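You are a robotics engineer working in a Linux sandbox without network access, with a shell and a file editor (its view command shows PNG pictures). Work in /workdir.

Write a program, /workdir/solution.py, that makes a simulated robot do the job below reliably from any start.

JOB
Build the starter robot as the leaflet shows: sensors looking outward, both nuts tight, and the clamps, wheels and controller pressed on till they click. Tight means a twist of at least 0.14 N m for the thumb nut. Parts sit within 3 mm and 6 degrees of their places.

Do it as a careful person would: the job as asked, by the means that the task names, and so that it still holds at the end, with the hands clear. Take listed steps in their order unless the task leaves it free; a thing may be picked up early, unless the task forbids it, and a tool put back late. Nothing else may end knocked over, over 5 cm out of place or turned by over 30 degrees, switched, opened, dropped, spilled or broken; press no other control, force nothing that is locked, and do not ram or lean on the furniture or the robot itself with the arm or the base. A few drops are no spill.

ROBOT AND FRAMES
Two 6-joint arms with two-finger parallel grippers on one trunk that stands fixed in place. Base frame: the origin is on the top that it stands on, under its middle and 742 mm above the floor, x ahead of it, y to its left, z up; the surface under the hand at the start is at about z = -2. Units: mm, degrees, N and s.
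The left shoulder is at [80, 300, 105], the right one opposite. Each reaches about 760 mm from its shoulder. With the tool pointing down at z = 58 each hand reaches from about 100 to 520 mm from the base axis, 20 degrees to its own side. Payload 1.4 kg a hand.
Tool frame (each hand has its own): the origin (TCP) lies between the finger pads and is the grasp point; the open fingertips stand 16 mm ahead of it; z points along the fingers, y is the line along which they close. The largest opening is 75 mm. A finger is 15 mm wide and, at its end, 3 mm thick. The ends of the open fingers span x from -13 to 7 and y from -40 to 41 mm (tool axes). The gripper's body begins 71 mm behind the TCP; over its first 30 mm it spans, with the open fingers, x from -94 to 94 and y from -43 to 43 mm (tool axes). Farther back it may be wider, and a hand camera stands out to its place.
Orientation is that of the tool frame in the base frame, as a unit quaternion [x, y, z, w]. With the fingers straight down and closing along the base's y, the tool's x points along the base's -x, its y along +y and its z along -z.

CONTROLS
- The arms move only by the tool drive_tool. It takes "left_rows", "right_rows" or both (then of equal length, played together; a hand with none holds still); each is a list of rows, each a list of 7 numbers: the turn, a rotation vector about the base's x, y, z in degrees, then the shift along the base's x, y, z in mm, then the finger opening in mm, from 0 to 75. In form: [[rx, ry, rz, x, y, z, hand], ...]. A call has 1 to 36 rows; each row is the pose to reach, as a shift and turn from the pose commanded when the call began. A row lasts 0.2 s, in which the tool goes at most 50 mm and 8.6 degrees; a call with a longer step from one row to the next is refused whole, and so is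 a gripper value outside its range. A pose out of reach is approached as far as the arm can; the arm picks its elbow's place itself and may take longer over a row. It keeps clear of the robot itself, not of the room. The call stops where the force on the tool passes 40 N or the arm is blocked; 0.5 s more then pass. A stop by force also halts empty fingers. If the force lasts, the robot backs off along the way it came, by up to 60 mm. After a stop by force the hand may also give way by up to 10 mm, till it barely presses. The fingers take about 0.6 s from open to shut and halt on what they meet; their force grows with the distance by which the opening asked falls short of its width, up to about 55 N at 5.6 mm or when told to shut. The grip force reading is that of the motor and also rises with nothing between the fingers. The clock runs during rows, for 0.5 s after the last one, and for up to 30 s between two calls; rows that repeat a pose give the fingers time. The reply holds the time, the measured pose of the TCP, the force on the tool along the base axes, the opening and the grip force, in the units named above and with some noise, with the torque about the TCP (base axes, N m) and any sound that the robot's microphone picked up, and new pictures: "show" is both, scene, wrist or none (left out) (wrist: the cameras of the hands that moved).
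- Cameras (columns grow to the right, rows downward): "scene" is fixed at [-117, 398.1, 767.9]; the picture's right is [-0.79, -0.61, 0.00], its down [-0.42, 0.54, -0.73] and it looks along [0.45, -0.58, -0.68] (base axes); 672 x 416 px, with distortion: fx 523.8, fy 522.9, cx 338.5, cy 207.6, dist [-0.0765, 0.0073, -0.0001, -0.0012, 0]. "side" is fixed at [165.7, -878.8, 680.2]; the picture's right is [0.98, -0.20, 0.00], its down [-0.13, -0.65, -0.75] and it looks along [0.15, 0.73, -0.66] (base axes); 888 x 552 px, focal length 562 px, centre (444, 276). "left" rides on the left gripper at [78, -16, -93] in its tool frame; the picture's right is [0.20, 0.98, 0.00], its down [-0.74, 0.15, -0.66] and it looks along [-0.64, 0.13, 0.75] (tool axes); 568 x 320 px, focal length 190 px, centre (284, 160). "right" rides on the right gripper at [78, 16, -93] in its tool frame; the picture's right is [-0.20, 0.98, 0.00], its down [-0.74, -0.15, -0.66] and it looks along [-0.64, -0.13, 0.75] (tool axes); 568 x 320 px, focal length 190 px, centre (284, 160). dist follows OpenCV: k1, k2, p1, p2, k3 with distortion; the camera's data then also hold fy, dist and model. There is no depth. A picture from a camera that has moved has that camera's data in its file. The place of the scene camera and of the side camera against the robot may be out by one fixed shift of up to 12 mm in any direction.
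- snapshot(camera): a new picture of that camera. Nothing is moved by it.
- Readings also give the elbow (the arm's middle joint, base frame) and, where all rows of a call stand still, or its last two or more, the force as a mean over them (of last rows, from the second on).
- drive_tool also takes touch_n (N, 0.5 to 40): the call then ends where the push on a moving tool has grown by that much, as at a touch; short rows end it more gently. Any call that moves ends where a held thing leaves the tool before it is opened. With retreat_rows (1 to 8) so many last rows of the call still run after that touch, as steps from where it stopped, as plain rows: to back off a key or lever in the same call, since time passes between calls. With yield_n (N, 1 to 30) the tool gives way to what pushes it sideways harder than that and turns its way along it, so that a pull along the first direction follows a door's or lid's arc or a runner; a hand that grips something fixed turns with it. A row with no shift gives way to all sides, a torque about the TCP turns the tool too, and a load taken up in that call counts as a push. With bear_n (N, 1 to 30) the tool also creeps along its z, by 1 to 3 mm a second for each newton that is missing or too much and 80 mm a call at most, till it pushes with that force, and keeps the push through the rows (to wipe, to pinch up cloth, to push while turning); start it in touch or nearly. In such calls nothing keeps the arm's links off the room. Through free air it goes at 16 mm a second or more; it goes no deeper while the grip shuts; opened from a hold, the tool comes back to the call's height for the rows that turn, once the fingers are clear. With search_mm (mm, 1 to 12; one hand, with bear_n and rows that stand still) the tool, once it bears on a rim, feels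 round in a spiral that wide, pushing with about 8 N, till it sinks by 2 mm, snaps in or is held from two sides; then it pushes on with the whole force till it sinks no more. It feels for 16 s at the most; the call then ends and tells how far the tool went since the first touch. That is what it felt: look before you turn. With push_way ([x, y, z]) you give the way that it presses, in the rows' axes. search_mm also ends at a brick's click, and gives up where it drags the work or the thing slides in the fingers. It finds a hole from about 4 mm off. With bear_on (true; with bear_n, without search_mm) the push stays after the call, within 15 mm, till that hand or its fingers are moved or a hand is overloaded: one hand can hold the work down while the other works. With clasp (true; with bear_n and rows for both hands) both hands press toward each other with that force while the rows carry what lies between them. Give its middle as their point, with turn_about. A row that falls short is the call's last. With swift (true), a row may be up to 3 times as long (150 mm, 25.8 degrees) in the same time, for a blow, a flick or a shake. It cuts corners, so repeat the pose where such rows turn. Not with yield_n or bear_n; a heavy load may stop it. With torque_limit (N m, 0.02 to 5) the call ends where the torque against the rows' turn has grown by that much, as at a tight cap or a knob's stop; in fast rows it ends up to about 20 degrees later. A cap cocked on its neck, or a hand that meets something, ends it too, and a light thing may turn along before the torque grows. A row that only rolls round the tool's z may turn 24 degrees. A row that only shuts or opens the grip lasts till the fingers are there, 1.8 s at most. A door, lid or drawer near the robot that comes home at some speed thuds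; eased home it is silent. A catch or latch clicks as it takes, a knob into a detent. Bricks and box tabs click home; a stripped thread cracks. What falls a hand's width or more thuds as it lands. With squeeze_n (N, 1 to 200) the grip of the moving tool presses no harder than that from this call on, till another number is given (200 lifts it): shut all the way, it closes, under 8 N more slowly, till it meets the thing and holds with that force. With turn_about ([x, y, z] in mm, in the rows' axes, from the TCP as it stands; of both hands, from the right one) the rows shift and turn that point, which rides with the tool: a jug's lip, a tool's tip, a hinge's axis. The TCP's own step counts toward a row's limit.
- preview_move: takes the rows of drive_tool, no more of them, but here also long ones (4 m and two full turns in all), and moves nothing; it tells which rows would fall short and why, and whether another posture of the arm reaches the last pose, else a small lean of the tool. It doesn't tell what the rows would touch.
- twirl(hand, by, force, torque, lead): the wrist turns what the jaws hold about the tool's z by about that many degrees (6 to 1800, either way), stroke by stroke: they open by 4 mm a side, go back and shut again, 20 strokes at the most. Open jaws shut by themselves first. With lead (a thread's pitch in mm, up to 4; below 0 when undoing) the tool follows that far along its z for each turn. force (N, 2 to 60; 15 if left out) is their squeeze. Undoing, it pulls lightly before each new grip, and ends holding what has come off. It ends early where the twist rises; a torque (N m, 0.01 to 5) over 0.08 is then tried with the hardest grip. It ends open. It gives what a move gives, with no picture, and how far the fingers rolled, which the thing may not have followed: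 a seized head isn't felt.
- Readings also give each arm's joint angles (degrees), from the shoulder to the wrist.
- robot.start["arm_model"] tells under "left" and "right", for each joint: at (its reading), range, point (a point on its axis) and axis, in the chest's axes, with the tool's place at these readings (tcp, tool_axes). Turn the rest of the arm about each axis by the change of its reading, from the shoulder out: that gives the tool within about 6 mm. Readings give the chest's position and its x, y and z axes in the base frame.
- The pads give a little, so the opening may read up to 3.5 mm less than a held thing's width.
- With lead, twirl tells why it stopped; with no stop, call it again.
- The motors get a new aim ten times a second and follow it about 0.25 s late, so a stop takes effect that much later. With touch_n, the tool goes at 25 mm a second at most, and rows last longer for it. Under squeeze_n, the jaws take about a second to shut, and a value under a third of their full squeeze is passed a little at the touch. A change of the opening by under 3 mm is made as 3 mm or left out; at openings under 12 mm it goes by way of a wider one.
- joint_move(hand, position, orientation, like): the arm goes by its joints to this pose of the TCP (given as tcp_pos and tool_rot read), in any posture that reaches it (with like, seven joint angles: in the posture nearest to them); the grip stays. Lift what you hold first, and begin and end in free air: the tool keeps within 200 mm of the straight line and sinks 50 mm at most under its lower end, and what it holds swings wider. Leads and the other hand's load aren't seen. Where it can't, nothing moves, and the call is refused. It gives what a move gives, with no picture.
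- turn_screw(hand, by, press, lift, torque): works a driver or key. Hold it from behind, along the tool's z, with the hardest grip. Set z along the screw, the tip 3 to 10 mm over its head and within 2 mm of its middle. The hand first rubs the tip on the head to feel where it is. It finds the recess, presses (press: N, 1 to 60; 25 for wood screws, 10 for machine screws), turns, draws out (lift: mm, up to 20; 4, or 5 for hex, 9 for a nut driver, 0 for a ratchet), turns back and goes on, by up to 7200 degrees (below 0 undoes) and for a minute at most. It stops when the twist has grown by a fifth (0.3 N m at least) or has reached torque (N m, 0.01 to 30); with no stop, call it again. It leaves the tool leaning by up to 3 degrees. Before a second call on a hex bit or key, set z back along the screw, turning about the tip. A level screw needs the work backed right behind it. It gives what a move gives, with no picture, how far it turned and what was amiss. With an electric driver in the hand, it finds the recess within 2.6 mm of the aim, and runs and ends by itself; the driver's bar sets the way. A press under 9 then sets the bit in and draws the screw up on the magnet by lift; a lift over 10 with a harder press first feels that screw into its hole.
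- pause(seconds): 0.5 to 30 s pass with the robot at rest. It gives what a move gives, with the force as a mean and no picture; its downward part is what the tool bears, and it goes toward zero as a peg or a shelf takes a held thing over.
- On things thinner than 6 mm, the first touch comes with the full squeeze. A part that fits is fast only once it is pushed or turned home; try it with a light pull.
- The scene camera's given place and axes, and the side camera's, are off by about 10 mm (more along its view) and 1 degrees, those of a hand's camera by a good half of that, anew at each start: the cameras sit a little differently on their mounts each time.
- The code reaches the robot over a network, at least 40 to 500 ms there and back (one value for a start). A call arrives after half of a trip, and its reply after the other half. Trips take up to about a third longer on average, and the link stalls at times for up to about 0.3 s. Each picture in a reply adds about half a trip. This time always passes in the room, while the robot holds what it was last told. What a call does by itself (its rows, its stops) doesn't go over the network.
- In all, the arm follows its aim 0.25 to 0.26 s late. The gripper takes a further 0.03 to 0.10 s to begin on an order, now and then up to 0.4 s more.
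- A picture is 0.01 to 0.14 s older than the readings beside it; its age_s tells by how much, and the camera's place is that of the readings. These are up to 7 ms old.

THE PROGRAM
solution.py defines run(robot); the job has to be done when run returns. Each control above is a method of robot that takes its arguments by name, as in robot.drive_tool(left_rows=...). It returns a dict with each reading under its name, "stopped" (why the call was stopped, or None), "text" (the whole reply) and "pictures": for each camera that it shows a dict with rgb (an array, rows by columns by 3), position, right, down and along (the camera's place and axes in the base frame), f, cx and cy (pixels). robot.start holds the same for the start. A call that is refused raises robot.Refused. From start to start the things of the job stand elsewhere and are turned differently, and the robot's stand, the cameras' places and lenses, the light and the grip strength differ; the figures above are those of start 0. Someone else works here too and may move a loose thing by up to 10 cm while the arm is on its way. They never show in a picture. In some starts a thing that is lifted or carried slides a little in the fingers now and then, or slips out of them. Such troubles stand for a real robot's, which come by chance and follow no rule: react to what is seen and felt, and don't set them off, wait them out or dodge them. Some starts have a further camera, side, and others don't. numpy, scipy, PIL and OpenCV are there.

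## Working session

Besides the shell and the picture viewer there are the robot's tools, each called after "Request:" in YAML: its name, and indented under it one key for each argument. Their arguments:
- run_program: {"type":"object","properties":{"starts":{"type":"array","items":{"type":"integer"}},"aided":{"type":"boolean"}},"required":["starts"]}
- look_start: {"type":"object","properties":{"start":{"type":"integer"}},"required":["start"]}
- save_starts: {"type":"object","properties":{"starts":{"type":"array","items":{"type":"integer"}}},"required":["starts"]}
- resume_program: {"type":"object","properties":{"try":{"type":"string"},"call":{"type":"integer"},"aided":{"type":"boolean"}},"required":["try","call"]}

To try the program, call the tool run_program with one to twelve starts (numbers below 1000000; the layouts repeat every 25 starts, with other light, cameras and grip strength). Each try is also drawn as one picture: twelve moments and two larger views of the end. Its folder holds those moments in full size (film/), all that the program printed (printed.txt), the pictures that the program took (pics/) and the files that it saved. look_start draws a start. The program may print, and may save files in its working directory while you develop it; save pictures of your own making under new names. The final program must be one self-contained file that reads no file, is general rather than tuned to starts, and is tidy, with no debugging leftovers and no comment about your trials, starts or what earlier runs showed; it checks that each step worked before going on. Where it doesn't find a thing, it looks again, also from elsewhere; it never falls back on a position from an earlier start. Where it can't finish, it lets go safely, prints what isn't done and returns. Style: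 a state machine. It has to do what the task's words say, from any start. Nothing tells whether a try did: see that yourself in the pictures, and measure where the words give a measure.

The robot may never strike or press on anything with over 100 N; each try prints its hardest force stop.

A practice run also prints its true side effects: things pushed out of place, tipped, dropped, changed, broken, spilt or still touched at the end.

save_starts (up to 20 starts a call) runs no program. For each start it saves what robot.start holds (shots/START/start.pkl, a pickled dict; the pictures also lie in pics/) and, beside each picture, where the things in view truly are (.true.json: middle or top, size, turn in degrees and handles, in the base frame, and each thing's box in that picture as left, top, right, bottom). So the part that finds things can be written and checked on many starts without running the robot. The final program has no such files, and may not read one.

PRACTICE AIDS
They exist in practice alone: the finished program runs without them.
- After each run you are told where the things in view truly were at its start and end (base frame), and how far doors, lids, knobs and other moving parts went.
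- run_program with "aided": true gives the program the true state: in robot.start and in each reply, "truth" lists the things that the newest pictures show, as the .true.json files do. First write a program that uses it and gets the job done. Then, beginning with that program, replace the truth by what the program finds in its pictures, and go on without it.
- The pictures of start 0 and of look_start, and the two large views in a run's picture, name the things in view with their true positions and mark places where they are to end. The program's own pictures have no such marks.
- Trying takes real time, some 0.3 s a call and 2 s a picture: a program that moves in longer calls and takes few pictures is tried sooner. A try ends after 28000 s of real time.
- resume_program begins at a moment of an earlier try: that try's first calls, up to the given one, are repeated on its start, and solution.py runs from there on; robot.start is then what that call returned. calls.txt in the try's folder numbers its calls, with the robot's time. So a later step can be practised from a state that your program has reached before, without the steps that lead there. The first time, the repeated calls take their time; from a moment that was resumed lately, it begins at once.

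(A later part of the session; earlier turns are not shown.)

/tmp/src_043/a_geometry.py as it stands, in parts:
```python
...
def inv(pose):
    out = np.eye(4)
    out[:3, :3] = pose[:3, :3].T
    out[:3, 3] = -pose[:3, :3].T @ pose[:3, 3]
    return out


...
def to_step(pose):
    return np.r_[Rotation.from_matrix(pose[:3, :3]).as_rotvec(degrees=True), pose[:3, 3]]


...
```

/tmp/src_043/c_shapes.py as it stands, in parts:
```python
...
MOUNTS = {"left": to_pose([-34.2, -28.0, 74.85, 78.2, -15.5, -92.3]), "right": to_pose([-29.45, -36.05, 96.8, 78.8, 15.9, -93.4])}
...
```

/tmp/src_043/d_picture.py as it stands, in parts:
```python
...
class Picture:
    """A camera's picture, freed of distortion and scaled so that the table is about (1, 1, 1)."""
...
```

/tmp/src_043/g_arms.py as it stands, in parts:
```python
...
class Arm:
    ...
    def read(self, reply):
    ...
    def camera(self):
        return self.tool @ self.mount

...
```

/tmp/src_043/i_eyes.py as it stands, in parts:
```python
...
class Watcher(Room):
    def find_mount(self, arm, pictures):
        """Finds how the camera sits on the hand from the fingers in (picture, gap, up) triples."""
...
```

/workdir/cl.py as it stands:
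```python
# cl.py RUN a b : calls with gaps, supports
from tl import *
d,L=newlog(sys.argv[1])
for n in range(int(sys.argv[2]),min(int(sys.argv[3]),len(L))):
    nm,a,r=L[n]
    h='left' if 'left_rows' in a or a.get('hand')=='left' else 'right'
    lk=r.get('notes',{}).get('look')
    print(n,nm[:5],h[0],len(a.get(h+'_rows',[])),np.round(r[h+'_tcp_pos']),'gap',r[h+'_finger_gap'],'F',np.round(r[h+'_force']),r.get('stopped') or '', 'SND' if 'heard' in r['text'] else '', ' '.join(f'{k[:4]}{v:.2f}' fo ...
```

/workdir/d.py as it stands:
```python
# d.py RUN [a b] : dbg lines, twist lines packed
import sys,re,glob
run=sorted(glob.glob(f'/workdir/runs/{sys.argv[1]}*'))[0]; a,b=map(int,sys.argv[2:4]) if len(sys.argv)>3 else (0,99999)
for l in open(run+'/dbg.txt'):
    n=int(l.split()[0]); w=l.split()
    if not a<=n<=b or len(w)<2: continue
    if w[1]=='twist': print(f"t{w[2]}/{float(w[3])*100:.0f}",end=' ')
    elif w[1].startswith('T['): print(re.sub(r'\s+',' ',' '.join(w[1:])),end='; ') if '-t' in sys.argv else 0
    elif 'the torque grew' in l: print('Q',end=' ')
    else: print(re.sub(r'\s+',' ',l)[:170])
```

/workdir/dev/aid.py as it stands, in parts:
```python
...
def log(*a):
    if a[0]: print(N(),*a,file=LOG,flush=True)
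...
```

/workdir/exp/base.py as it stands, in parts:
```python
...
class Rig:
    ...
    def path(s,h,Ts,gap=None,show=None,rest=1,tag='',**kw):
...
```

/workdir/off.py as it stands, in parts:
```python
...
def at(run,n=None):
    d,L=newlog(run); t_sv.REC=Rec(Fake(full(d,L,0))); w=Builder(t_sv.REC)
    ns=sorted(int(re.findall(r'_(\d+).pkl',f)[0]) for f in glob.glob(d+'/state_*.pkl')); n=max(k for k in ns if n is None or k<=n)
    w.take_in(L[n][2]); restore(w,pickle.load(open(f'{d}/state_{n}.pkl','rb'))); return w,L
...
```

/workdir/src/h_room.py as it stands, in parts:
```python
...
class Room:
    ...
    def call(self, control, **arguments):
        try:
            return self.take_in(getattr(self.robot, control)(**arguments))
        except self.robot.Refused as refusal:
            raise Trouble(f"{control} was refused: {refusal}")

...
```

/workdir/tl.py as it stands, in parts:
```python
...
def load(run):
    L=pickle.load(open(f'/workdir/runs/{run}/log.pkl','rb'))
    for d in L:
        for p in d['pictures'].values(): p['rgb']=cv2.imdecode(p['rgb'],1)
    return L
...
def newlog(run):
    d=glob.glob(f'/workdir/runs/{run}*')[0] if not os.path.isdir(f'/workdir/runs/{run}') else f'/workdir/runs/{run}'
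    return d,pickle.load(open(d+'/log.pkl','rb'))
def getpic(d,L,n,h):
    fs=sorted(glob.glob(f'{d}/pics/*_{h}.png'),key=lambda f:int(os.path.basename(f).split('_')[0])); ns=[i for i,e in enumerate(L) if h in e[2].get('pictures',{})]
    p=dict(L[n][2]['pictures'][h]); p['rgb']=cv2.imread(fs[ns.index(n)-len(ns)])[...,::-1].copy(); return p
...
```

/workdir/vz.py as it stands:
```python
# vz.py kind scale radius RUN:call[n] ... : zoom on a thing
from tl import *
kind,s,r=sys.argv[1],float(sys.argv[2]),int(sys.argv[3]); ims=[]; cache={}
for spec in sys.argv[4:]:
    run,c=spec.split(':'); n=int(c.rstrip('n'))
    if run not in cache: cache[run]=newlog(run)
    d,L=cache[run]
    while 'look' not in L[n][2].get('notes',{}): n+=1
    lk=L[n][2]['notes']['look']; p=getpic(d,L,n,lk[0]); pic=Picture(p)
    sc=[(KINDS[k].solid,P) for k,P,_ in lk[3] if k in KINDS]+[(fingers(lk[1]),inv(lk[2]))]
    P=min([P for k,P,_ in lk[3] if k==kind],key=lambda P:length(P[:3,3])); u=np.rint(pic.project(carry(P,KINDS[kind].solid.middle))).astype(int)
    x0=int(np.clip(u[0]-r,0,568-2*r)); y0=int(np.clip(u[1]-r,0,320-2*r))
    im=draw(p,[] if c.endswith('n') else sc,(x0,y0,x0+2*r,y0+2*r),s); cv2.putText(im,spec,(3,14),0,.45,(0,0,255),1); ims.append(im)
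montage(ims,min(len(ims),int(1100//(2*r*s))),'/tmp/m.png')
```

```bash
cd /workdir && python3 d.py 043_start6 100 215 | cut -c1-150 | head -64
```

```text
101 pushed [-0.9 0.9 -0.2 -0.3 -0.5 3.2] 15 T[360, -81, 23]-175/0 [0 1 3]/89 
107 wiggled [-1.5 2.3 -0.4 4. 0.3 3.7] [2.1 1.6 2.6] T[357, -83, 23]-176/0 [0 0 3]/88 
108 in [-0.5 0.7 0.3 -0.1 -0.8 3.2] [-1.1 -1.3 2.3] T[357, -83, 23]-176/0 [0 0 3]/89 
110 pushed [-0.7 1.2 0.3 0.1 -0.7 3.4] 20 T[357, -83, 23]-176/0 [0 0 3]/89 
112 release 3.0 0.0 
113 fitted motor False 3.2 0.54 T[357, -84, 23]-177/0 [ 0 -1 3]/89 
122 pressed 32 [-0.4 -0.4 5.4] T[357, -84, 23]-177/0 [ 0 -1 0]/90 
123 fitted motor True -0.9 0.52 T[357, -84, 23]-177/0 [0 0 0]/90 
123 plan clamp 25 left [218.3 162.4] [230.1 -4.9] [34, -45] 
134 picked -0.9 [-0. -0.4 -0. -2.3 0.1 2.7] 
140 set 0.2 
141 release 10.0 0.0 
143 plan clamp 2 right [234.5 -0.3] [ 374.8 -112.4] [0, 0] 
153 picked -0.5 [ 0.3 -0.1 -0.2 -0.4 -1. -1. ] 
157 above [ 0.2 -0.1 0.1 -0.5 0.5 17. ] T[357, -84, 23]-177/0 [-1 1 18]/1 
158 in [ 0. -0. 0.2 -0.5 0.1 12.9] [0. 0.9 0.8] T[357, -84, 23]-177/0 [-1 0 13]/1 
159 in [ 0.1 -0. 0.4 0.2 0.3 8.7] [ 0.2 1.1 -0.1] T[357, -84, 23]-177/0 [-1 1 9]/1 
160 in [ 0.1 -0. 0.4 0.3 0.2 7.6] [-0.1 0.3 1.8] T[357, -84, 23]-177/0 [0 1 8]/1 
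161 in [ 0.1 -0.1 0.4 0.3 0.2 7.7] [-0.4 0.6 2. ] T[357, -84, 23]-177/0 [0 1 8]/1 
164 wiggled [-0.3 0.2 0.5 -0.4 2.3 7.5] [-0.4 2.4 3.8] T[357, -86, 23]-177/0 [-1 0 8]/1 
165 in [ 0. 0. -0. 0.3 0.2 7.4] [-0.4 -1.6 0.5] T[357, -86, 23]-177/0 [-1 0 8]/1 
167 wiggled [-0.3 0.5 -0.2 -0.8 1.6 7.3] [0.4 1.8 3.1] T[357, -86, 23]-177/0 [-1 0 8]/2 
168 in [-0.2 0.5 0. 0.3 0.3 7.8] [-0.8 0.1 2. ] T[357, -86, 23]-177/0 [-1 0 8]/2 
171 above [ 0. -0. 0.2 0.8 -0.5 18.6] T[357, -86, 23]-177/0 [ 0 -1 19]/1 
172 in [-0.1 0.2 0.3 0.1 -1.7 14.8] [0.3 0.9 1.4] T[357, -86, 23]-177/0 [-1 -1 16]/1 
173 in [-0.2 0.1 0.1 0.8 -0.5 13.4] [-0.3 -0.5 0.8] T[357, -86, 23]-177/0 [ 0 0 14]/1 
174 in [-0.1 0.1 -0. 0.5 -0.2 12.2] [ 0.4 -0.8 0.3] T[357, -86, 23]-177/0 [ 0 0 13]/1 
175 in [-0.1 0.1 -0.2 0. 0.1 11.2] [ 0.4 -0.3 0.9] T[357, -86, 23]-177/0 [-1 0 12]/1 
177 wiggled [ 0.1 -0.1 -0.3 0.3 -1.6 9.4] [-0.3 -0.1 -1.6] T[357, -85, 23]-177/0 [-1 0 9]/1 
178 in [ 0.2 -0.1 -0.6 -0.4 -0.2 7.7] [1.2 1.7 1.9] T[357, -85, 23]-177/0 [-1 0 8]/1 
179 in [ 0.2 0. -0.6 -0.4 -0.2 7.6] [1.9 0.4 2.9] T[357, -85, 23]-177/0 [-1 0 8]/1 
182 wiggled [-0.6 0.6 -0.1 -0.2 2.1 7.8] [0.3 1.6 2.6] T[357, -86, 23]-177/0 [-1 0 9]/2 
183 in [-0.5 0.5 -0.1 -0.4 -0.3 7.8] [-0.4 -0.4 2.2] T[357, -86, 23]-177/0 [-2 0 9]/2 
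186 above [-0.2 0. -0.2 -1.2 -0.4 20. ] T[357, -86, 23]-177/0 [-2 0 21]/1 
187 in [-0.2 -0.3 0. 0.1 0.5 13.3] [-0.5 -0.4 0.3] T[357, -86, 23]-177/0 [-1 1 14]/1 
188 in [ 0.4 -0.1 0. -0.1 -0.1 7.9] [1.6 1.5 2.1] T[357, -86, 23]-177/0 [-1 0 8]/1 
189 in [ 0.6 -0.1 0.1 -0.1 -0.5 7.4] [1.7 0.3 5.1] T[357, -86, 23]-177/0 [-1 0 8]/1 
193 wiggled [-0.5 1.4 0.5 0.2 1.5 7.7] [1.3 0.6 4.4] T[357, -86, 23]-177/0 [-1 0 9]/3 
194 in [ 0.3 0.3 0.3 0.2 -0.3 7.5] [0.9 0.7 3.1] T[357, -86, 23]-177/0 [-1 0 8]/1 
197 wiggled [ 0.2 -0. 0.2 -1. 1.7 7.5] [-0.8 0.9 2.2] T[357, -87, 23]-177/0 [-2 0 8]/1 
198 in [ 0. -0. 0.4 0. -0.1 7.7] [-1.2 0. 3. ] T[357, -87, 23]-177/0 [-2 0 8]/1 
201 above [-0.1 -0. -0.1 1. 1.1 19.3] T[357, -87, 23]-177/0 [ 0 0 19]/1 
202 in [-0.2 0.2 0.1 0.7 -0.3 14.8] [ 0.1 0.5 -0.1] T[357, -87, 23]-177/0 [-1 0 15]/1 
203 in [-0.3 0.3 0.1 0.4 -0.5 13.8] [-0.7 -1.1 0.4] T[357, -87, 23]-177/0 [-1 0 14]/1 
206 wiggled [ 0.3 -0.1 0. -1.5 -1.2 13.7] [-2. -1. 0.4] T[358, -87, 23]-177/0 [-3 -1 13]/1 
207 in [ 0.1 0.2 -0.2 0.8 1.1 9.1] [-1.3 0. 0.3] T[358, -87, 23]-177/0 [0 0 9]/1 
208 in [ 0.2 0.5 -0.2 0.4 0.3 8.6] [0.1 0.8 1.8] T[358, -87, 23]-177/0 [ 0 -1 8]/2 
210 wiggled [ 0.3 1.1 -0.1 1.2 -0.4 8.3] [1.1 0.1 1.5] T[357, -86, 23]-177/0 [-1 0 9]/2 
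211 in [ 0.4 0.6 -0.3 0.8 -0. 8.1] [-0.4 -1.2 -0.4] T[357, -86, 23]-177/0 [-1 0 9]/2 
214 above [-0.3 -0. 0.1 -0.1 -1.7 19.6] T[357, -86, 23]-176/0 [ 0 -2 20]/1 
215 in [ 0.1 -0.1 -0.1 0.7 -0.1 13.8] [-0.1 -0.7 0.3] T[357, -86, 23]-176/0 [ 0 -1 14]/1 
```

```bash
cd /workdir && grep -n "^CLAMP\|^CHASSIS\|^MOTOR\|^SENSOR\|^PLATE\|^SLOTS\|^POSTS\|^BATTERY" -A3 src/c_shapes.py | cut -c1-230 | head -40; cat dev/aid.py | sed -n 1,83p | cut -c1-220
```

```text
8:PLATE = 12.2
9-AXLE = 27.6
10:POSTS = ((26.1, 6.6), (-26.1, 6.6), (33.05, 48.7), (-33.05, 48.7))
11:SLOTS = (shift(0, -52.55), shift(32.05, -42.5) @ turn(z=45), shift(-32.05, -42.5) @ turn(z=-45))
12-ALONG_X = turn(y=90)
13-
14:CHASSIS = Solid(paired([rod(*POSTS[2], 5, (0, PLATE - 3.5), DARK, 6)]) + placed(shift(z=PLATE), [
15-    prism([(-45.9, 59.5), (-45.9, -43.5), (-29.9, -59.5), (29.9, -59.5), (45.9, -43.5), (45.9, 59.5)], (-3.5, 0), BLUE),
16-    box((-5.75, 5.75), (AXLE - 11.05, AXLE + 11.05), (0, 9.5), BLUE),
17-    *placed(shift(y=-17.45), rim(22.5, 11.5, 2.3, (0, 4.3), BLUE)),
--
24:MOTOR = Solid(placed(shift(z=8) @ ALONG_X, [
25-    box((-7.2, 7.2), (-7.2, 7.2), (-18.2, -16.2), BLACK), box((-7.5, 7.5), (-7.5, 7.5), (-16.2, 3.4), STEEL),
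26-    box((-8, 8), (-8, 8), (3.4, 18.1), BRASS), rod(0, 0, 1.4, (18.1, 33), GLINT, 8)]))
27:CLAMP = Solid([box((-9.4, -6.5), (-11.45, 11.45), (0, 13.8), ORANGE),
28-               *[box((-6.5, 9.4), (side * 8.35, side * 11.45), (0, 13.8), ORANGE) for side in (-1, 1)]])
29-WHEEL = Solid(placed(shift(z=24) @ ALONG_X, [
30-    rod(0, 0, 20, (-5.4, 5.4), BLACK, 24), rod(0, 0, 16, (-5.9, 0), CREAM, 24), rod(0, 0, 16, (0, 5.9), SPOKES, 24),
--
33:BATTERY = Solid([box((-21.9, 21.9), (-11, 11), (0, 15), YELLOW), box((-17, 17), (-8, 8), (15, 15.02), WHITE)])
34:SENSOR = Solid([box((-7, 7), (-2.5, 2.5), (0, 8), BLACK), box((-9, 9), (-3.9, 3.9), (8, 28), BLACK),
35-                box((-8.8, 8.8), (3.9, 4.1), (8.2, 27.8), GREEN),
36-                *ball(4.5, -5.9, 18.6, 3.4, RED), *ball(-4.5, -5.9, 18.6, 3.4, WHITE)])
37-SPACER = Solid([rod(0, 0, 6, (0, 23.9), CREAM), rod(0, 0, 2.9, (23.9, 23.92), GREY, 12)])
np.set_printoptions(precision=1,suppress=True,linewidth=200)
TRUE={'robot chassis':('chassis',0),'motor clamp':('clamp',180),'wall sensor':('sensor',0),'drive wheel':('wheel',197),'spacer':('spacer',0),'thumb nut':('nut',0),'yellow battery':('battery',0),'deck board':('deck',0),'s
def note(**k): REC.log[-1][2].setdefault('notes',{}).update(k)
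def N(): return len(REC.log)-1
_look=Watcher.look
def look(self,arm,reply,*wanted):
    s=_look(self,arm,reply,*wanted)
    note(**{'look':(arm.hand,arm.gap,arm.mount,[(t.kind.name,inv(arm.camera)@self.pose(t),s.get(t)) for t in self.things])})
    return s
Watcher.look=look
def from_truth(w,robot):
    for t in robot.start['truth']:
        if t['name'] in TRUE:
            n,y=TRUE[t['name']]; k=KINDS[n]
            th=w.add(k,SAME,shift(*t['centre'][:2])@turn(z=t['yaw']+y)@shift(*-k.solid.middle[:2]),(1,1,12 if n=='wheel' else 2))
            if n=='chassis': w.chassis=th
    for arm in w.arms:
        w.find_mount(arm,[(Picture(robot.start['pictures'][arm.hand]),arm.gap,arm.camera[2,:3])])
def extra(reply):
    return ' | '.join(l for l in reply['text'].split('\n') if not re.match(r'clock|left_|right_|chest|\w+ joints allow|truth|pictures|stops so far',l))[:260]
NAMES={k:v[0] for k,v in TRUE.items()}
_scan=Surveyor.scan
def scan(self,arm,reply):
    _scan(self,arm,reply)
    note(**{'look':(arm.hand,arm.gap,arm.mount,[(t.kind.name,inv(arm.camera)@self.pose(t),None) for t in self.things])})
Surveyor.scan=scan
def report(w):
    T=[e[2]['truth'] for e in REC.log if 'truth' in e[2]]; out=[]
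    for t in (T[-1] if T else []):
        if t['name'] not in NAMES: continue
        e=min([(length(w.middle(th)[:2]-t['centre'][:2])) for th in w.all_of(KINDS[NAMES[t['name']]])],default=999)
        out.append(f"{e:.0f}" if e<12 else f"{NAMES[t['name']]}{t['centre'][:2]}:{e:.0f}")
    print('err',*out,'| lack',[k.name for k in w.lacking([k for k in KINDS.values() if k.colours])],'unsure',[(t.kind.name,w.middle(t)[:2].round().tolist()) for t in w.things if w.loose(t) and not t.sure],'table',round(w


LOG=open('dbg.txt','w') if __name__!='solution' and 'newlog' not in globals() else None
def log(*a):
    if a[0]: print(N(),*a,file=LOG,flush=True)
def tilts(sts): return [round(np.arcsin((s.station.pose@s.twin@s.grasp.tool)[2,0])/RAD) for s in sts if hasattr(s.station,'pose')]
_take=Room.take_in
def take_in(self,reply):
    if N() and extra(reply): log('   >',extra(reply))
    return _take(self,reply)
Room.take_in=take_in
def snapshot(w):
    idx=lambda x,xs:next((i for i,y in enumerate(xs) if y is x),None)
    return dict(state=w.world.state,cov=w.world.cov,unseen=w.unseen,upset=[k.name for k in w.upset],
      things=[(t.kind.name,t.place,t.offset,idx(t.offset,t.kind.rests),idx(t.seat,SEATS),t.belief,t.lead,t.home,t in w.things,idx(w.holder(t),w.arms),t.screwed) for t in w.things+[f for f in w.fitted if f not in w.things
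      arms=[(a.mount,a.command,a.opening,a.first_hold,a.held and idx(a.grasp,a.held.kind.grasps)) for a in w.arms])
def save(w):
    pickle.dump(snapshot(w),open(f'state_{N()}.pkl','wb')); note(world=(w.world.state,None,[(t.kind.name,t.place,t.offset) for t in w.things]))
def restore(w,s):
    w.world.state,w.world.cov,w.unseen,w.upset=s['state'],s['cov'],s['unseen'],{KINDS[k] for k in s['upset']}
    w.things=[]
    for k,p,o,r,se,b,l,h,known,arm,*more in s['things']:
        t=Thing(KINDS[k],p,o if r is None else KINDS[k].rests[r],None if se is None else SEATS[se],b,l,h,*more)
        if known: w.things.append(t)
        if t.seat: w.fitted.append(t)
        if t.seat and h: t.offset=t.seat.pose
        if arm is not None: w.arms[arm].held=t
    w.leaflet=w.all_of(KINDS['leaflet'])[0]; w.views*=6
    for a,v in zip(w.arms,s['arms']):
        a.mount,a.command,a.opening,a.first_hold,g=v
        if a.held: a.grasp=a.held.kind.grasps[g]
STATES=[]
def resume(w):
    if STATES: restore(w,min(STATES,key=lambda s:sum(np.abs(v[1]-a.joints).sum() if v[1] is not None else 5 for v,a in zip(s['arms'],w.arms))))
    return bool(STATES)
def where(e): return [(f.name,f.lineno) for f in traceback.extract_tb(e.__traceback__)][1:5]
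def truth(w,thing,stance=None):
    seat=stance.station.seat if stance else thing.seat
    T=next((e[2]['truth'] for e in REC.log[::-1] if 'truth' in e[2]),[]); c=[t for t in T if t['name']=='robot chassis']
    if not c: return ''
    c=c[0]; C=inv(shift(*c['centre'])@turn(z=c['yaw'])@shift(z=-24.5)); want=carry(seat.pose,seat.kind.solid.middle)
    o=[(carry(C,t['centre'])-want,t['tilt']) for t in T if NAMES.get(t['name'],t['name'].split()[-1])==thing.kind.name or thing.kind.name in t['name']]
    o=min(o,key=lambda e:length(e[0]),default=None)
    return f"T{c['centre']}{c['yaw']:.0f}/{c['tilt']} ".replace('.0','')+(f"{o[0].round().astype(int)}/{o[1]}" if o and length(o[0])<60 else '-')


class Stop(Exception):
    def __init__(s,w,*a): save(w)
```

```bash
cd /workdir && python3 vz.py clamp 3 60 043_start6:157 043_start6:161 043_start6:161n 043_start6:189n >/dev/null && echo ok; python3 d.py 043_start6 215 1300 | grep -v "^[0-9]* \(in\|above\|wiggled\|release\|set\) " | cut -c1-130; python3 d.py 043_start6 215 1300 | grep " in \| wiggled " | sed 's/.*\/0 //' | sort | uniq -c | sort -rn | head -24 | tr '\n' ';' | tr -s ' '
```

```text
ok
236 TROUBLE Trouble('the clamp does not go in') [('deliver', 2414), ('fit', 2181)] 
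238 plan clamp 3 right [ 367.3 -120.6] [ 326.9 -120.1] [0] 
326 TROUBLE Trouble('the clamp does not go in') [('deliver', 2414), ('fit', 2181)] 
336 plan clamp 5 right [ 85.2 -101.4] [ 330.9 -131.9] [0, 0] 
345 picked -0.5 [ 0.2 0.3 -0.1 -0.8 -0.7 0.6] 
446 TROUBLE Trouble('the clamp does not go in') [('deliver', 2414), ('fit', 2181)] 
448 plan clamp 4 right [ 318. -144.5] [ 373.8 -135.2] [0] 
537 TROUBLE Trouble('the clamp does not go in') [('deliver', 2414), ('fit', 2181)] 
547 plan clamp 14 right [ 435.7 -350.8] [ 375.4 -143.3] [0, 0] 
557 picked -0.2 [ 0.3 0.4 -0.1 0.7 -1.1 1.2] 
653 TROUBLE Trouble('the clamp does not go in') [('deliver', 2414), ('fit', 2181)] 
655 plan clamp 8 right [ 373.6 -155.8] [ 333.4 -156.5] [0] 
743 TROUBLE Trouble('the clamp does not go in') [('deliver', 2414), ('fit', 2181)] 
753 plan clamp 11 right [ 434.8 -351. ] [ 333.9 -170. ] [0, 0] 
762 picked -0.5 [ 0.3 -0.1 -0.2 -0.4 -0.9 -1.1] 
854 TROUBLE Trouble('the clamp does not go in') [('deliver', 2414), ('fit', 2181)] 
856 plan clamp 5 right [ 325.8 -189. ] [ 379.9 -180.7] [0] 
954 TROUBLE Trouble('the clamp does not go in') [('deliver', 2414), ('fit', 2181)] 
 36 ; 31 [0 0 8]/1 ; 24 [-1 0 8]/1 ; 16 [-1 -1 8]/1 ; 12 [0 1 8]/1 ; 12 [-2 0 8]/1 ; 8 [0 0 7]/1 ; 7 [-1 1 8]/1 ; 6 [1 0 8]/1 ; 6 [-1 0 8]/2 ; 4 [1 1 9]/1 ; 4 [0 1 9]/1 ; 4 [0 0 9]/2 ; 4 [0 0 9]/1 ; 4 [0 0 8]/2 ; 4 [-2 0 8]/2 ; 4 [-1 0 9]/2 ; 4 [-1 0 9]/1 ; 4 [-1 -1 14]/1 ; 4 [ 0 0 10]/1 ; 4 [ 0 -1 8]/1 ; 3 [-2 0 9]/1 ; 3 [-2 0 12]/1 ; 3 [-1 1 11]/1 ;
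```

View /tmp/m.png

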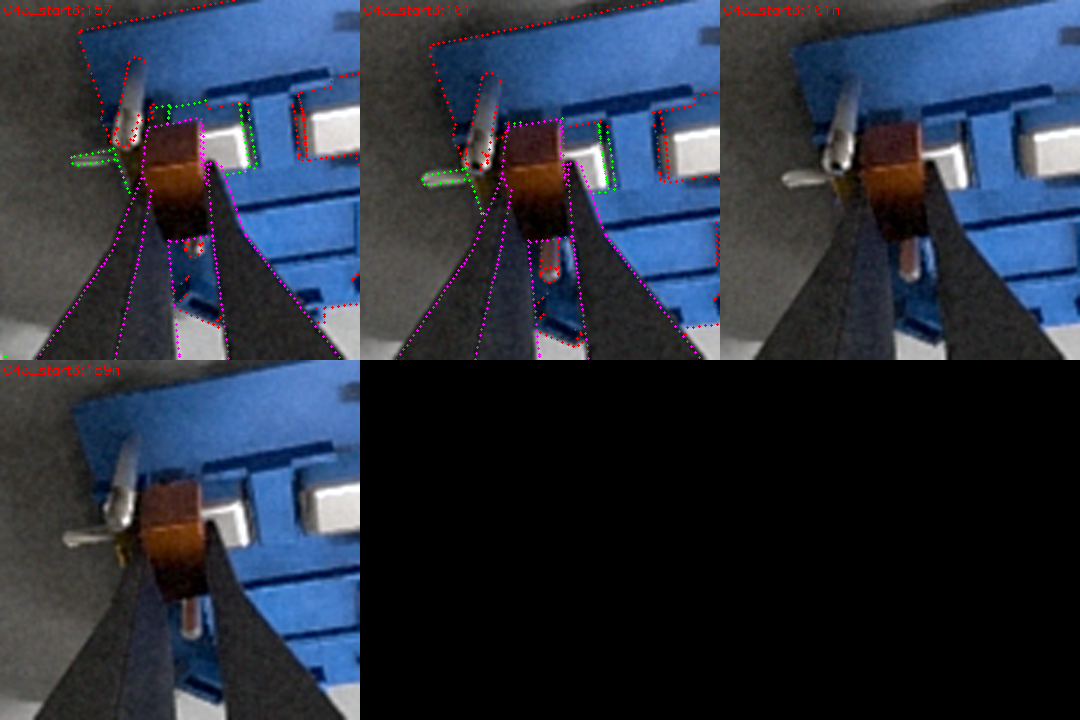

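```bash
cd /workdir && for r in runs/04[0-3]*; do awk -v r=${r##*/} '/ picked/{p=$0} /   in /{l=$0} / plan clamp/{pl=$NF} / fitted clamp/{if(l){print r, pl, p, l, $5; l=""}} / fitted/{l=""}' $r/dbg.txt; done | tr -s ' ' | sed 's/T\[[^]]*\][^ ]*//; s/[0-9]* picked//; s/[0-9]* in \[[^]]* \([^ ]*\) *\]/h=\1/' | cut -c1-140
```

```text
040_start0 0]  -0.5 [ 0. -0.4 0. 0.9 -0. 0.4] h=2.7 [-1.6 -0.1 2.1]  [-1 0 3]/1 1.4
040_start0 11]  -0.5 [-0.1 -0.4 0.1 -0.4 0.1 1.8] h=2.7 [-0.8 0.6 1.6]  [0 0 3]/1 1.4
040_start12 -11]  -0.7 [ 0.1 -0.1 -0. 0.1 -0.4 1. ] h=3.6 [-1.3 -0.9 -0.2]  [ 0 -1 4]/1 1.9
040_start12 -11]  -0.5 [-0.1 0. 0.1 0.4 -0.1 0.4] h=3.9 [1.2 2.1 2.4]  [1 0 4]/0 1.6
040_start15 0]  -0.4 [ 0. -0. -0. 0.6 -0.1 -2.4] h=4.7 [0.1 0.3 4.8]  [1 0 6]/0 1.2
040_start8 0]  -0.9 [-0. 0.2 -0. -0.3 0.2 -0.1] h=1.5 [-3.3 0.2 0.2]  [1 1 1]/0 1.7
040_start8 -23]  -0.6 [-0.1 -0.1 0.1 0.3 0.2 -0.4] h=4.7 [ 0.2 -0.7 5.9]  [1 0 5]/1 2.0
043_start0 11]  -0.4 [ 0. -0.2 0. -0.3 -0.1 -0.6] h=5.1 [-0.4 -0.4 3.3]  [1 0 6]/1 1.8
043_start0 11]  -0.5 [ 0. -0. 0. -0.4 -0. 0.7] h=3.9 [-1. -1. 5.7]  [0 0 4]/1 1.7
043_start13 0]  -0.7 [-0. -0.5 -0. -0.9 0.1 -0.4] h=3.1 [0.5 0.4 2.3]  [0 0 3]/0 1.3
043_start13 0]  -0.7 [-0. -0.1 -0. -0.9 0.2 -1.4] h=4.4 [ 1.3 -0.7 4. ]  [ 0 -1 4]/0 1.7
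043_start14 0]  -0.5 [-0.1 -0.3 0.1 0.3 -0. -0.6] h= [ 0.9 -0.4 3.4]  [0 0 5]/1 2.2
043_start14 0]  -0.5 [ 0. -0.4 0.1 -0. -0.2 -1. ] h=4.5 [-1. -0.9 1.7]  [1 0 4]/0 3.1
043_start19 0]  -0.6 [-0.1 0. -0. -0.2 0.2 1.2] h= [ 0.6 -0.7 2.3]  [ 0 -1 2]/1 1.7
043_start19 0]  -0.6 [-0. -0.1 -0.1 -0.1 0.1 -0.1] h=4.4 [-0.3 0.4 1. ]  [0 0 5]/0 2.2
043_start2 0]  -0.5 [ 0.1 -0.1 0. 0.2 -0.3 1.5] h=2.1 [ 1.3 -0.3 3.5]  [0 1 3]/1 1.6
043_start2 0]  -0.5 [ 0. -0.1 0. -0.6 -0.2 -0.4] h=4.7 [-0.9 -1.6 0.5]  [0 0 8]/0 3.2
043_start22 0]  -0.5 [ 0. -0.1 -0. -1.4 0. -0.3] h=3.6 [ 1.1 -0.9 4.5]  [-1 1 4]/0 2.3
043_start22 [11]  -0.3 [ 0. -0.1 -0. -0.6 0. -1.8] h=5.5 [1.3 0.2 6.2]  [ 0 -1 6]/0 2.7
043_start37 0]  -0.7 [-0. -0.5 0.1 -1. -0. -0.1] h=2.9 [0.7 1. 3.3]  [0 1 4]/1 2.3
043_start37 0]  -0.7 [-0.1 -0.4 0.1 -0.4 0. 0.4] h=2.8 [ 1.5 -0.1 2.2]  [-1 -1 4]/1 1.6
043_start8 -23]  -0.8 [-0. 0.1 0. -0.4 0. 0. ] h=5.1 [ 0.7 -0.1 3.6]  [0 0 5]/0 1.9
043_start8 -23]  -0.7 [-0. 0.1 0. 0.5 0. 1.1] h=3.6 [-0.3 -0.6 3.6]  [0 0 3]/0 1.7
```

```bash
cd /workdir && python3 d.py 043_start20 | grep -v "^[0-9]* \(in\|above\|wiggled\|release\) " | cut -c1-130 | tail -22; n=$(grep -m1 "Lost('the clamp" runs/043_start20/dbg.txt | cut -d' ' -f1); python3 cl.py 043_start20 $((n-9)) $((n+1)) | cut -c1-120
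```

```text
131 picked -0.9 [-0.1 0.2 0.2 1. 0.9 4.6] 
136 set -1.3 
139 plan clamp 35 left [360.4 326.5] [305.1 -54.9] [34, -34] 
149 picked -0.9 [-0.2 0.1 0.1 -2.8 0.8 5. ] 
154 set 0.4 
157 plan clamp 9 right [312.3 -49. ] [359. 76.6] [-11, -11] 
167 TROUBLE Lost('the clamp is not where it was') [('take', 2409), ('pick', 1973)] 
170 plan clamp 15 right [314. -48.4] [358.9 76.7] [-11, -11] 
182 TROUBLE Lost('the clamp is not where it was') [('take', 2409), ('pick', 1973)] 
184 plan clamp 46 right [ 281.2 -139.2] [305.1 -4.9] [22, -45] 
196 picked -1.7 [ 0.4 0.5 -0.1 -1.4 -2.4 4.7] 
201 set -1.3 
204 plan clamp 9 right [309.6 -1.7] [359.5 77.9] [-11, -11] 
217 TROUBLE Lost('the clamp is not where it was') [('take', 2409), ('pick', 1973)] 
220 plan clamp 18 right [319.9 -47.6] [359.6 77.6] [-11, -11] 
229 TROUBLE Lost('the clamp is not where it was') [('take', 2409), ('pick', 1973)] 
232 plan clamp 17 right [314.5 -48.6] [359.8 78.1] [-11, -11] 
243 TROUBLE Lost('the clamp is not where it was') [('take', 2409), ('pick', 1973)] 
245 plan clamp 29 right [307.9 -4.5] [359.9 78. ] [-11, -11] 
259 TROUBLE Lost('the clamp is not where it was') [('take', 2409), ('pick', 1973)] 
266 plan clamp 26 right [306.8 -3.1] [360.2 78.4] [-11, -11] 
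268 TROUBLE Lost('the clamp is not where it was') [('take', 2409), ('pick', 1963), ('straddle', 1955), ('watch', 1944)] 
107 drive r 1 [ 285. -144.   31.] gap 32.5 F [ 1. -2.  0.]   
108 drive r 7 [ 284. -173.   63.] gap 32.5 F [-0.  1. -0.]   clam0.34 clam0.67 sens0.76 sens0.76
109 drive r 33 [ 273. -122.   90.] gap 27.6 F [-0.  0.  0.]   chas0.57 clam0.36 sens0.57 spac0.66
110 drive r 3 [ 278. -119.   67.] gap 27.6 F [-0. -1. -1.]   chas0.52 clam0.41 clam0.63 spac0.71
111 drive r 3 [ 278. -117.   58.] gap 27.6 F [-0.  0. -0.]   
112 drive r 4 [ 280. -116.   49.] gap 27.6 F [1. 1. 0.]   chas0.51 clam0.45 clam0.57 spac0.70
113 drive r 4 [ 281. -116.   38.] gap 27.6 F [ 0. -1.  0.]   
114 drive r 1 [ 282. -115.   37.] gap 18.7 F [-0.  0.  0.]   chas0.54 clam0.42 clam0.58 spac0.68
115 drive r 1 [ 282. -116.   36.] gap 0.0 F [ 1.  0. -1.]   
116 drive r 1 [ 281. -117.   36.] gap 28.1 F [-1. -0.  0.]   
```

```bash
cd /workdir && python3 d.py 043_start8 | grep -v "^[0-9]* \(in\|wiggled\|release\) " | cut -c1-130 | tail -32
```

```text
190 above [-0.1 -0.3 0. 14. -1. 0.8] T[293, 137, 20]-71/0 [14 -1 -1]/90 
216 above [ 0. 0.4 -0. 9.9 0.9 0.1] T[292, 138, 20]-70/0 [10 2 -1]/92 
234 above [ 0.2 -0.2 0.1 13.2 0.6 0.2] T[292, 138, 20]-70/0 [13 2 -1]/91 
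262 above [ 0.2 -0.6 -0. 13. -1.3 4.1] T[292, 138, 20]-70/0 [16 -1 -1]/91 
290 above [ 0.2 -0.4 0. 12.7 0.8 6.1] T[292, 138, 20]-70/0 [17 2 -1]/91 
318 TROUBLE Awkward('something is in the way of the wheel') [('deliver', 2414), ('fit', 2179), ('line_up', 2087)] 
320 slide right [ 0. 0. 75. 30. 0. 0.] 19 0 15 
332 plan wheel 0 left [170.8 358.9] [367.6 164.2] [0] 
341 TROUBLE Awkward('something is in the way of the wheel') [('deliver', 2414), ('fit', 2179), ('line_up', 2087)] 
343 slide right [ 0. 0. 0. 30. -30. 0.] 0 0 3 
354 plan wheel 15 left [171.9 358.9] [335. 275.] [0] 
360 set 6.8 
360 TROUBLE Trouble('something lies where the wheel was to be put') [('deliver', 2418), ('set_down', 2023)] 
362 plan wheel 18 left [334.9 274.9] [285. 475.] [0] 
367 set 6.5 
367 TROUBLE Trouble('something lies where the wheel was to be put') [('deliver', 2418), ('set_down', 2023)] 
374 set 6.7 
374 TROUBLE Trouble('something lies where the wheel was to be put') [('put_aside', 2426), ('set_down', 2023)] 
376 plan wheel 24 left [373.6 515.4] [185. 525.] [0] 
381 set 6.5 
381 TROUBLE Trouble('something lies where the wheel was to be put') [('deliver', 2418), ('set_down', 2023)] 
388 set 7.2 
388 TROUBLE Trouble('something lies where the wheel was to be put') [('put_aside', 2426), ('set_down', 2023)] 
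390 plan wheel 23 left [285.1 598.6] [110. 50.] [0] 
395 set 6.9 
395 TROUBLE Trouble('something lies where the wheel was to be put') [('deliver', 2418), ('set_down', 2023)] 
402 set 6.8 
402 TROUBLE Trouble('something lies where the wheel was to be put') [('put_aside', 2426), ('set_down', 2023)] 
404 plan wheel 29 left [406.8 250.6] [ 385. -125.] [0] 
410 set 7.9 
410 TROUBLE Trouble('something lies where the wheel was to be put') [('deliver', 2418), ('set_down', 2023)] 
417 set 7.6 
```

```bash
cd /workdir && python3 d.py 043_start20 85 120 | cut -c1-130; cat > tru.py <<'E'
# tru.py RUN name call... : true places of things with that name
import sys,pickle,glob
d=sorted(glob.glob(f'/workdir/runs/{sys.argv[1]}*'))[0]; L=pickle.load(open(d+'/log.pkl','rb'))
for n in map(int,sys.argv[3:]):
    k=next(k for k in range(n,-1,-1) if 'truth' in L[k][2])
    print(k,[([round(x) for x in t['centre']],t['yaw'],t['tilt']) for t in L[k][2]['truth'] if sys.argv[2] in t['name']])
E
python3 tru.py 043_start20 clamp 90 100 104 108 109 114 135 139 153 157 165 200 204; python3 vz.py clamp 2 60 043_start20:104 043_start20:108 043_start20:108n 043_start20:110 043_start20:110n 043_start20:114 >/dev/null && echo ok
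```

```text
85 release 2.0 0.2 
86 fitted motor True 0.6 0.46 T[375, 117, 18]-166/0 [0 0 0]/90 
86 plan clamp 34 right [497.2 51.9] [ 285. -156.9] [-34, 34] 
99 picked -1.4 [ 0.1 -0.1 -0.1 3. -0.3 3.9] 
105 set 1.5 
106 release 10.0 -0.5 
108 plan clamp 6 right [ 284.1 -144.4] [359.3 77.9] [-11, -11] 
116 TROUBLE Lost('the clamp is not where it was') [('take', 2409), ('pick', 1973)] 
118 plan clamp 52 left [320.7 -78.8] [360. 325.] [-23, -23] 
90 [([501, 56, 0], -158.0, 90), ([330, -72, 0], 18.0, 90)]
100 [([292, -149, 54], -87.0, 23), ([330, -72, 0], 18.0, 90)]
104 [([294, -143, 5], -88.0, 28), ([330, -72, 0], 18.0, 90)]
108 [([294, -136, 0], 92.0, 90), ([330, -72, 0], 18.0, 90)]
109 [([294, -136, 0], 92.0, 90), ([330, -72, 0], 18.0, 90)]
114 [([294, -136, 0], 92.0, 90), ([330, -72, 0], 18.0, 90)]
135 [([294, -136, 0], 92.0, 90), ([357, 334, 1], 44.0, 90)]
139 [([294, -136, 0], 92.0, 90), ([357, 334, 0], -89.0, 90)]
153 [([294, -136, 0], 92.0, 90), ([320, -43, 5], 47.0, 23)]
157 [([294, -136, 0], 92.0, 90), ([324, -40, 3], 47.0, 0)]
165 [([294, -136, 0], 92.0, 90), ([324, -40, 3], 47.0, 0)]
200 [([318, 6, 5], -133.0, 25), ([324, -40, 3], 47.0, 0)]
204 [([315, 3, 3], -133.0, 0), ([324, -40, 3], 47.0, 0)]
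ok
```

View /tmp/m.png

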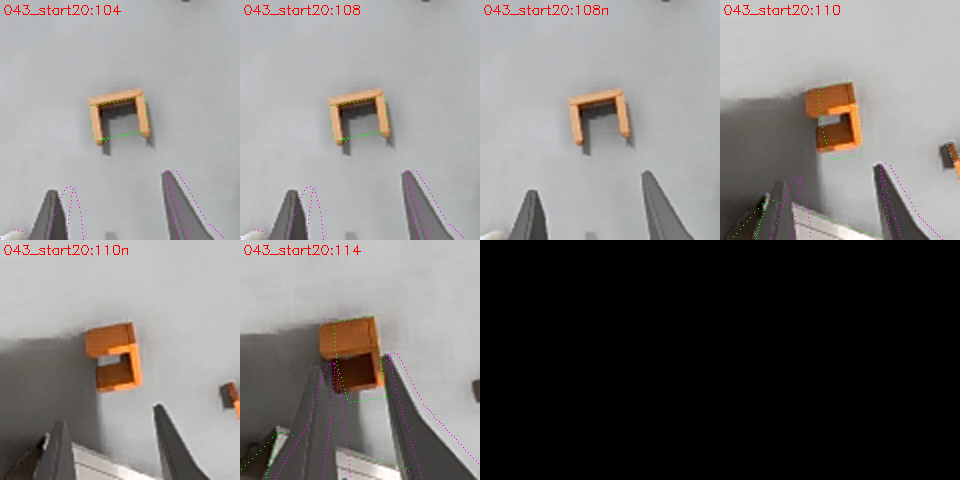

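```bash
cd /workdir && sed -n '/^class Sighting/,$p' src/d_picture.py | head -120; cat > t_mount.py <<'E'
from off import *
import glob
for r in sorted(glob.glob('runs/043*')):
    run=os.path.basename(r); w,L=at(run,60); d,_=newlog(run)
    for arm in w.arms:
        ns=[n for n,e in enumerate(L) if isinstance(e[2],dict) and e[2].get('notes',{}).get('look',[0])[0]==arm.hand]
        m0=arm.mount; ps=[]
        for n in ns[:40:5]:
            arm.read(L[n][2]); ps.append((getpic(d,L,n,arm.hand),arm.gap,arm.camera[2,:3]))
        if not ps: continue
        ps=[(p if isinstance(p,Picture) else Picture(p),g,u) for p,g,u in ps]
        w.find_mount(arm,ps); m1=arm.mount
        w.find_mount(arm,ps[:1]); m2=arm.mount
        print(run[9:],arm.hand[0],to_step(inv(MOUNTS[arm.hand])@m1),to_step(inv(m1)@m0)[3:],to_step(inv(m1)@m2)[3:])
E
python3 t_mount.py
```

```text
class Sighting:
    """A solid's pose in a camera, the share of its edges that was seen, and normal equations for a step from the guess."""
    pose: np.ndarray
    support: float = 0.0
    weakest: float = 0.0
    count: int = 0
    weight: np.ndarray = None
    pull: np.ndarray = None

    def step(self, solid, doubt):
        """The likeliest step from a guess with this covariance; next to nothing is made of the solid's apparent size."""
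        return doubt @ np.linalg.solve(np.eye(6) + self.weight @ (doubt + 8 * shape_doubt(solid, self.pose)), self.pull)


def sight(picture, scene, index, up, doubt, gloss=0.0):
    """Fits one solid of the scene to the picture, from a pose that is known up to the covariance doubt."""
    scene = list(scene)
    solid, guess = scene[index]
    pose, firmness = guess, np.linalg.inv(doubt + np.eye(6) * 1e-4)
    middle = carry(pose, solid.middle)
    slide = picture.f / middle[2] * np.c_[np.eye(2), -middle[:2] / middle[2]] @ pose[:3, :3] @ restep(shift(*solid.middle))[3:]
    scatter = slide @ doubt @ slide.T + np.eye(2) * 0.1
    stages = [(5, (1.8, 1.4, 1.1)), (3, (0.9, 0.7, 0.6, 0.6))]
    if np.trace(scatter) > 2:
        reach = int(min(3 * np.sqrt(np.trace(scatter)) + 2, 30))
        match = Match(picture, scene, index, up, reach, gloss)
        if match.count < 8:
            return Sighting(pose)
        moves = np.mgrid[-reach:reach + 1:1.3, -reach:reach + 1:1.3].reshape(2, -1).T
        blur = np.clip(np.sqrt(np.trace(doubt[:3, :3])) * RAD * solid.radius * picture.f / middle[2], 1.2, 3)
        oddness = (moves @ np.linalg.inv(scatter) * moves).sum(1)
        move = moves[(match.votes(moves @ match.across.T, blur) / (1 + oddness / 30)).argmax()]
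        pose = pose @ to_pose(doubt @ slide.T @ np.linalg.solve(scatter, move))
        stages = [(9, (3.5, 3, 2.5))] * int(blur > 1.5) + stages
    for reach, blurs in stages:
        scene[index] = solid, pose
        match = Match(picture, scene, index, up, reach, gloss)
        if match.count < 8:
            return Sighting(pose)
        for blur in blurs:
            weight, pull = match.pull(pose, blur)
            pose = pose @ to_pose(np.linalg.solve(weight + firmness, pull + firmness @ to_step(inv(pose) @ guess)))
    weight, pull = match.pull(pose, 0.6)
    soften = np.linalg.inv(np.eye(6) + weight @ shape_doubt(solid, pose))
    return Sighting(pose, *match.support(pose), match.count, soften @ weight, soften @ (pull + weight @ to_step(inv(guess) @ pose)))


def shape_doubt(solid, pose):
    """The covariance that slightly wrong edges leave in a fitted pose, most of all in its depth and slant."""
    ray, share = solid.middle - inv(pose)[:3, 3], 0.6 / np.median(solid.high - solid.low)
    along, about, doubt = np.outer(unit(ray), unit(ray)), restep(shift(*-solid.middle)), np.zeros((6, 6))
    doubt[:3, :3] = (share ** 2 * (np.eye(3) - along) + (0.2 / solid.radius) ** 2 * along) / RAD ** 2
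    doubt[3:, 3:] = 0.1 ** 2 * np.eye(3) + share ** 2 * np.outer(ray, ray)
    return about @ doubt @ about.T


0 l [-0.2  0.4  0.2 -6.3  0.4  1.2] [ 0.9  0.  -0.4] [ 0.   0.4 -0. ]
0 r [-0.1 -0.2  0.1  1.  -0.1  2.4] [-0.9 -0.4 -0.2] [ 0.4  0.4 -0.1]
13 l [ 0.5 -0.1 -0.4 -1.2 -0.9 10.7] [ 0.7 -0.  -0.2] [-0.3 -0.  -0.1]
13 r [ 0.4 -0.   0.4  1.4 -5.3  0.1] [-1.2 -0.2 -0.1] [0.2 0.1 0.1]
14 l [ 0.4 -0.1 -0.5  6.8  6.3 13.5] [  6.7  -8.4 -26.4] [ 0.2 -0.5  0.9]
14 r [ 0.1  0.5  0.1  2.2  2.4 -4.5] [ 0.4 -0.3  0.1] [ 0.2 -0.1  0.5]
19 l [ 0.3  0.1 -0.2 -2.3 -5.2 -6.3] [ 0.4 -0.  -0.2] [-0.  -0.  -0.5]
19 r [ 0.  -0.1  0.6  8.2 -4.8 -7.2] [-0.9 -0.5 -0.5] [-0.1 -0.2  0.2]
2 l [ 0.1 -0.1 -0.1  0.4 -1.8 -3.1] [-0.1 -0.1 -0.2] [-0.7  0.5  0.3]
2 r [-0.  -0.3  0.2  3.2 -0.4 -0.3] [-0.7 -0.1 -0. ] [-0.4 -0.3  0.3]
20 l [  0.1  -0.3  -0.2  -3.2   0.3 -11.1] [ 1.8 -1.5  3.1] [-0.3 -2.8 19.2]
20 r [-0.2 -0.   0.1 -5.8 -7.2 12.4] [ -3.6   1.9 -10.7] [-0.1 -0.2 -0.7]
22 l [-0.  -0.   0.2 -5.   4.8  1.3] [ 0.6 -0.3 -0.7] [-0.1  0.1 -0. ]
22 r [ 0.2 -0.   0.2  3.   4.9 10.5] [0.  0.1 0.2] [-0.1 -0.2 -0.1]
24 l [ 0.6 -0.2 -0.5  3.8 -0.3 -2.8] [ 0.6 -0.1 -0.2] [0. 0. 0.]
24 r [ 0.3  0.1  0.6 -1.1 -5.1 -8.1] [-0.9 -0.4 -0.4] [-0.1  0.   0.1]
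37 l [-0.1  0.1  0.2  0.2  6.4  7.4] [  0.3 -19.2 -11.8] [-0.2 -0.3  0. ]
37 r [ 0.   0.1  0.6  1.9  2.5 -4.5] [-0.  -0.4  0.2] [0.2 0.1 0.3]
4 l [-0.2  0.5 -0.1  1.8 -5.  -2.3] [ 0.3 -0.4  0.1] [-0.8 -0.1  0.5]
4 r [-0.2 -0.  -0.  -4.4 -0.1 11.2] [  1.6   5.5 -11.2] [-0.1  0.1 -0.1]
6 l [ 0.7  0.  -0.2  7.3 -1.7 14.8] [0. 0. 0.] [ 0.  -0.   0.1]
6 r [ 0.1  0.2  0.2  3.1 -0.2 -9.3] [ 0.1 -1.7  3.8] [ 0.4 -0.   0.4]
8 l [-0.1  0.5  0.4 -3.4  0.2 13.9] [ 1.2  0.  -0.7] [-0.7  0.3  0. ]
8 r [  0.1  -0.2   0.2  -3.6  -5.4 -11.7] [-0.1  0.4 -0.2] [0.2 0.4 0.3]
```

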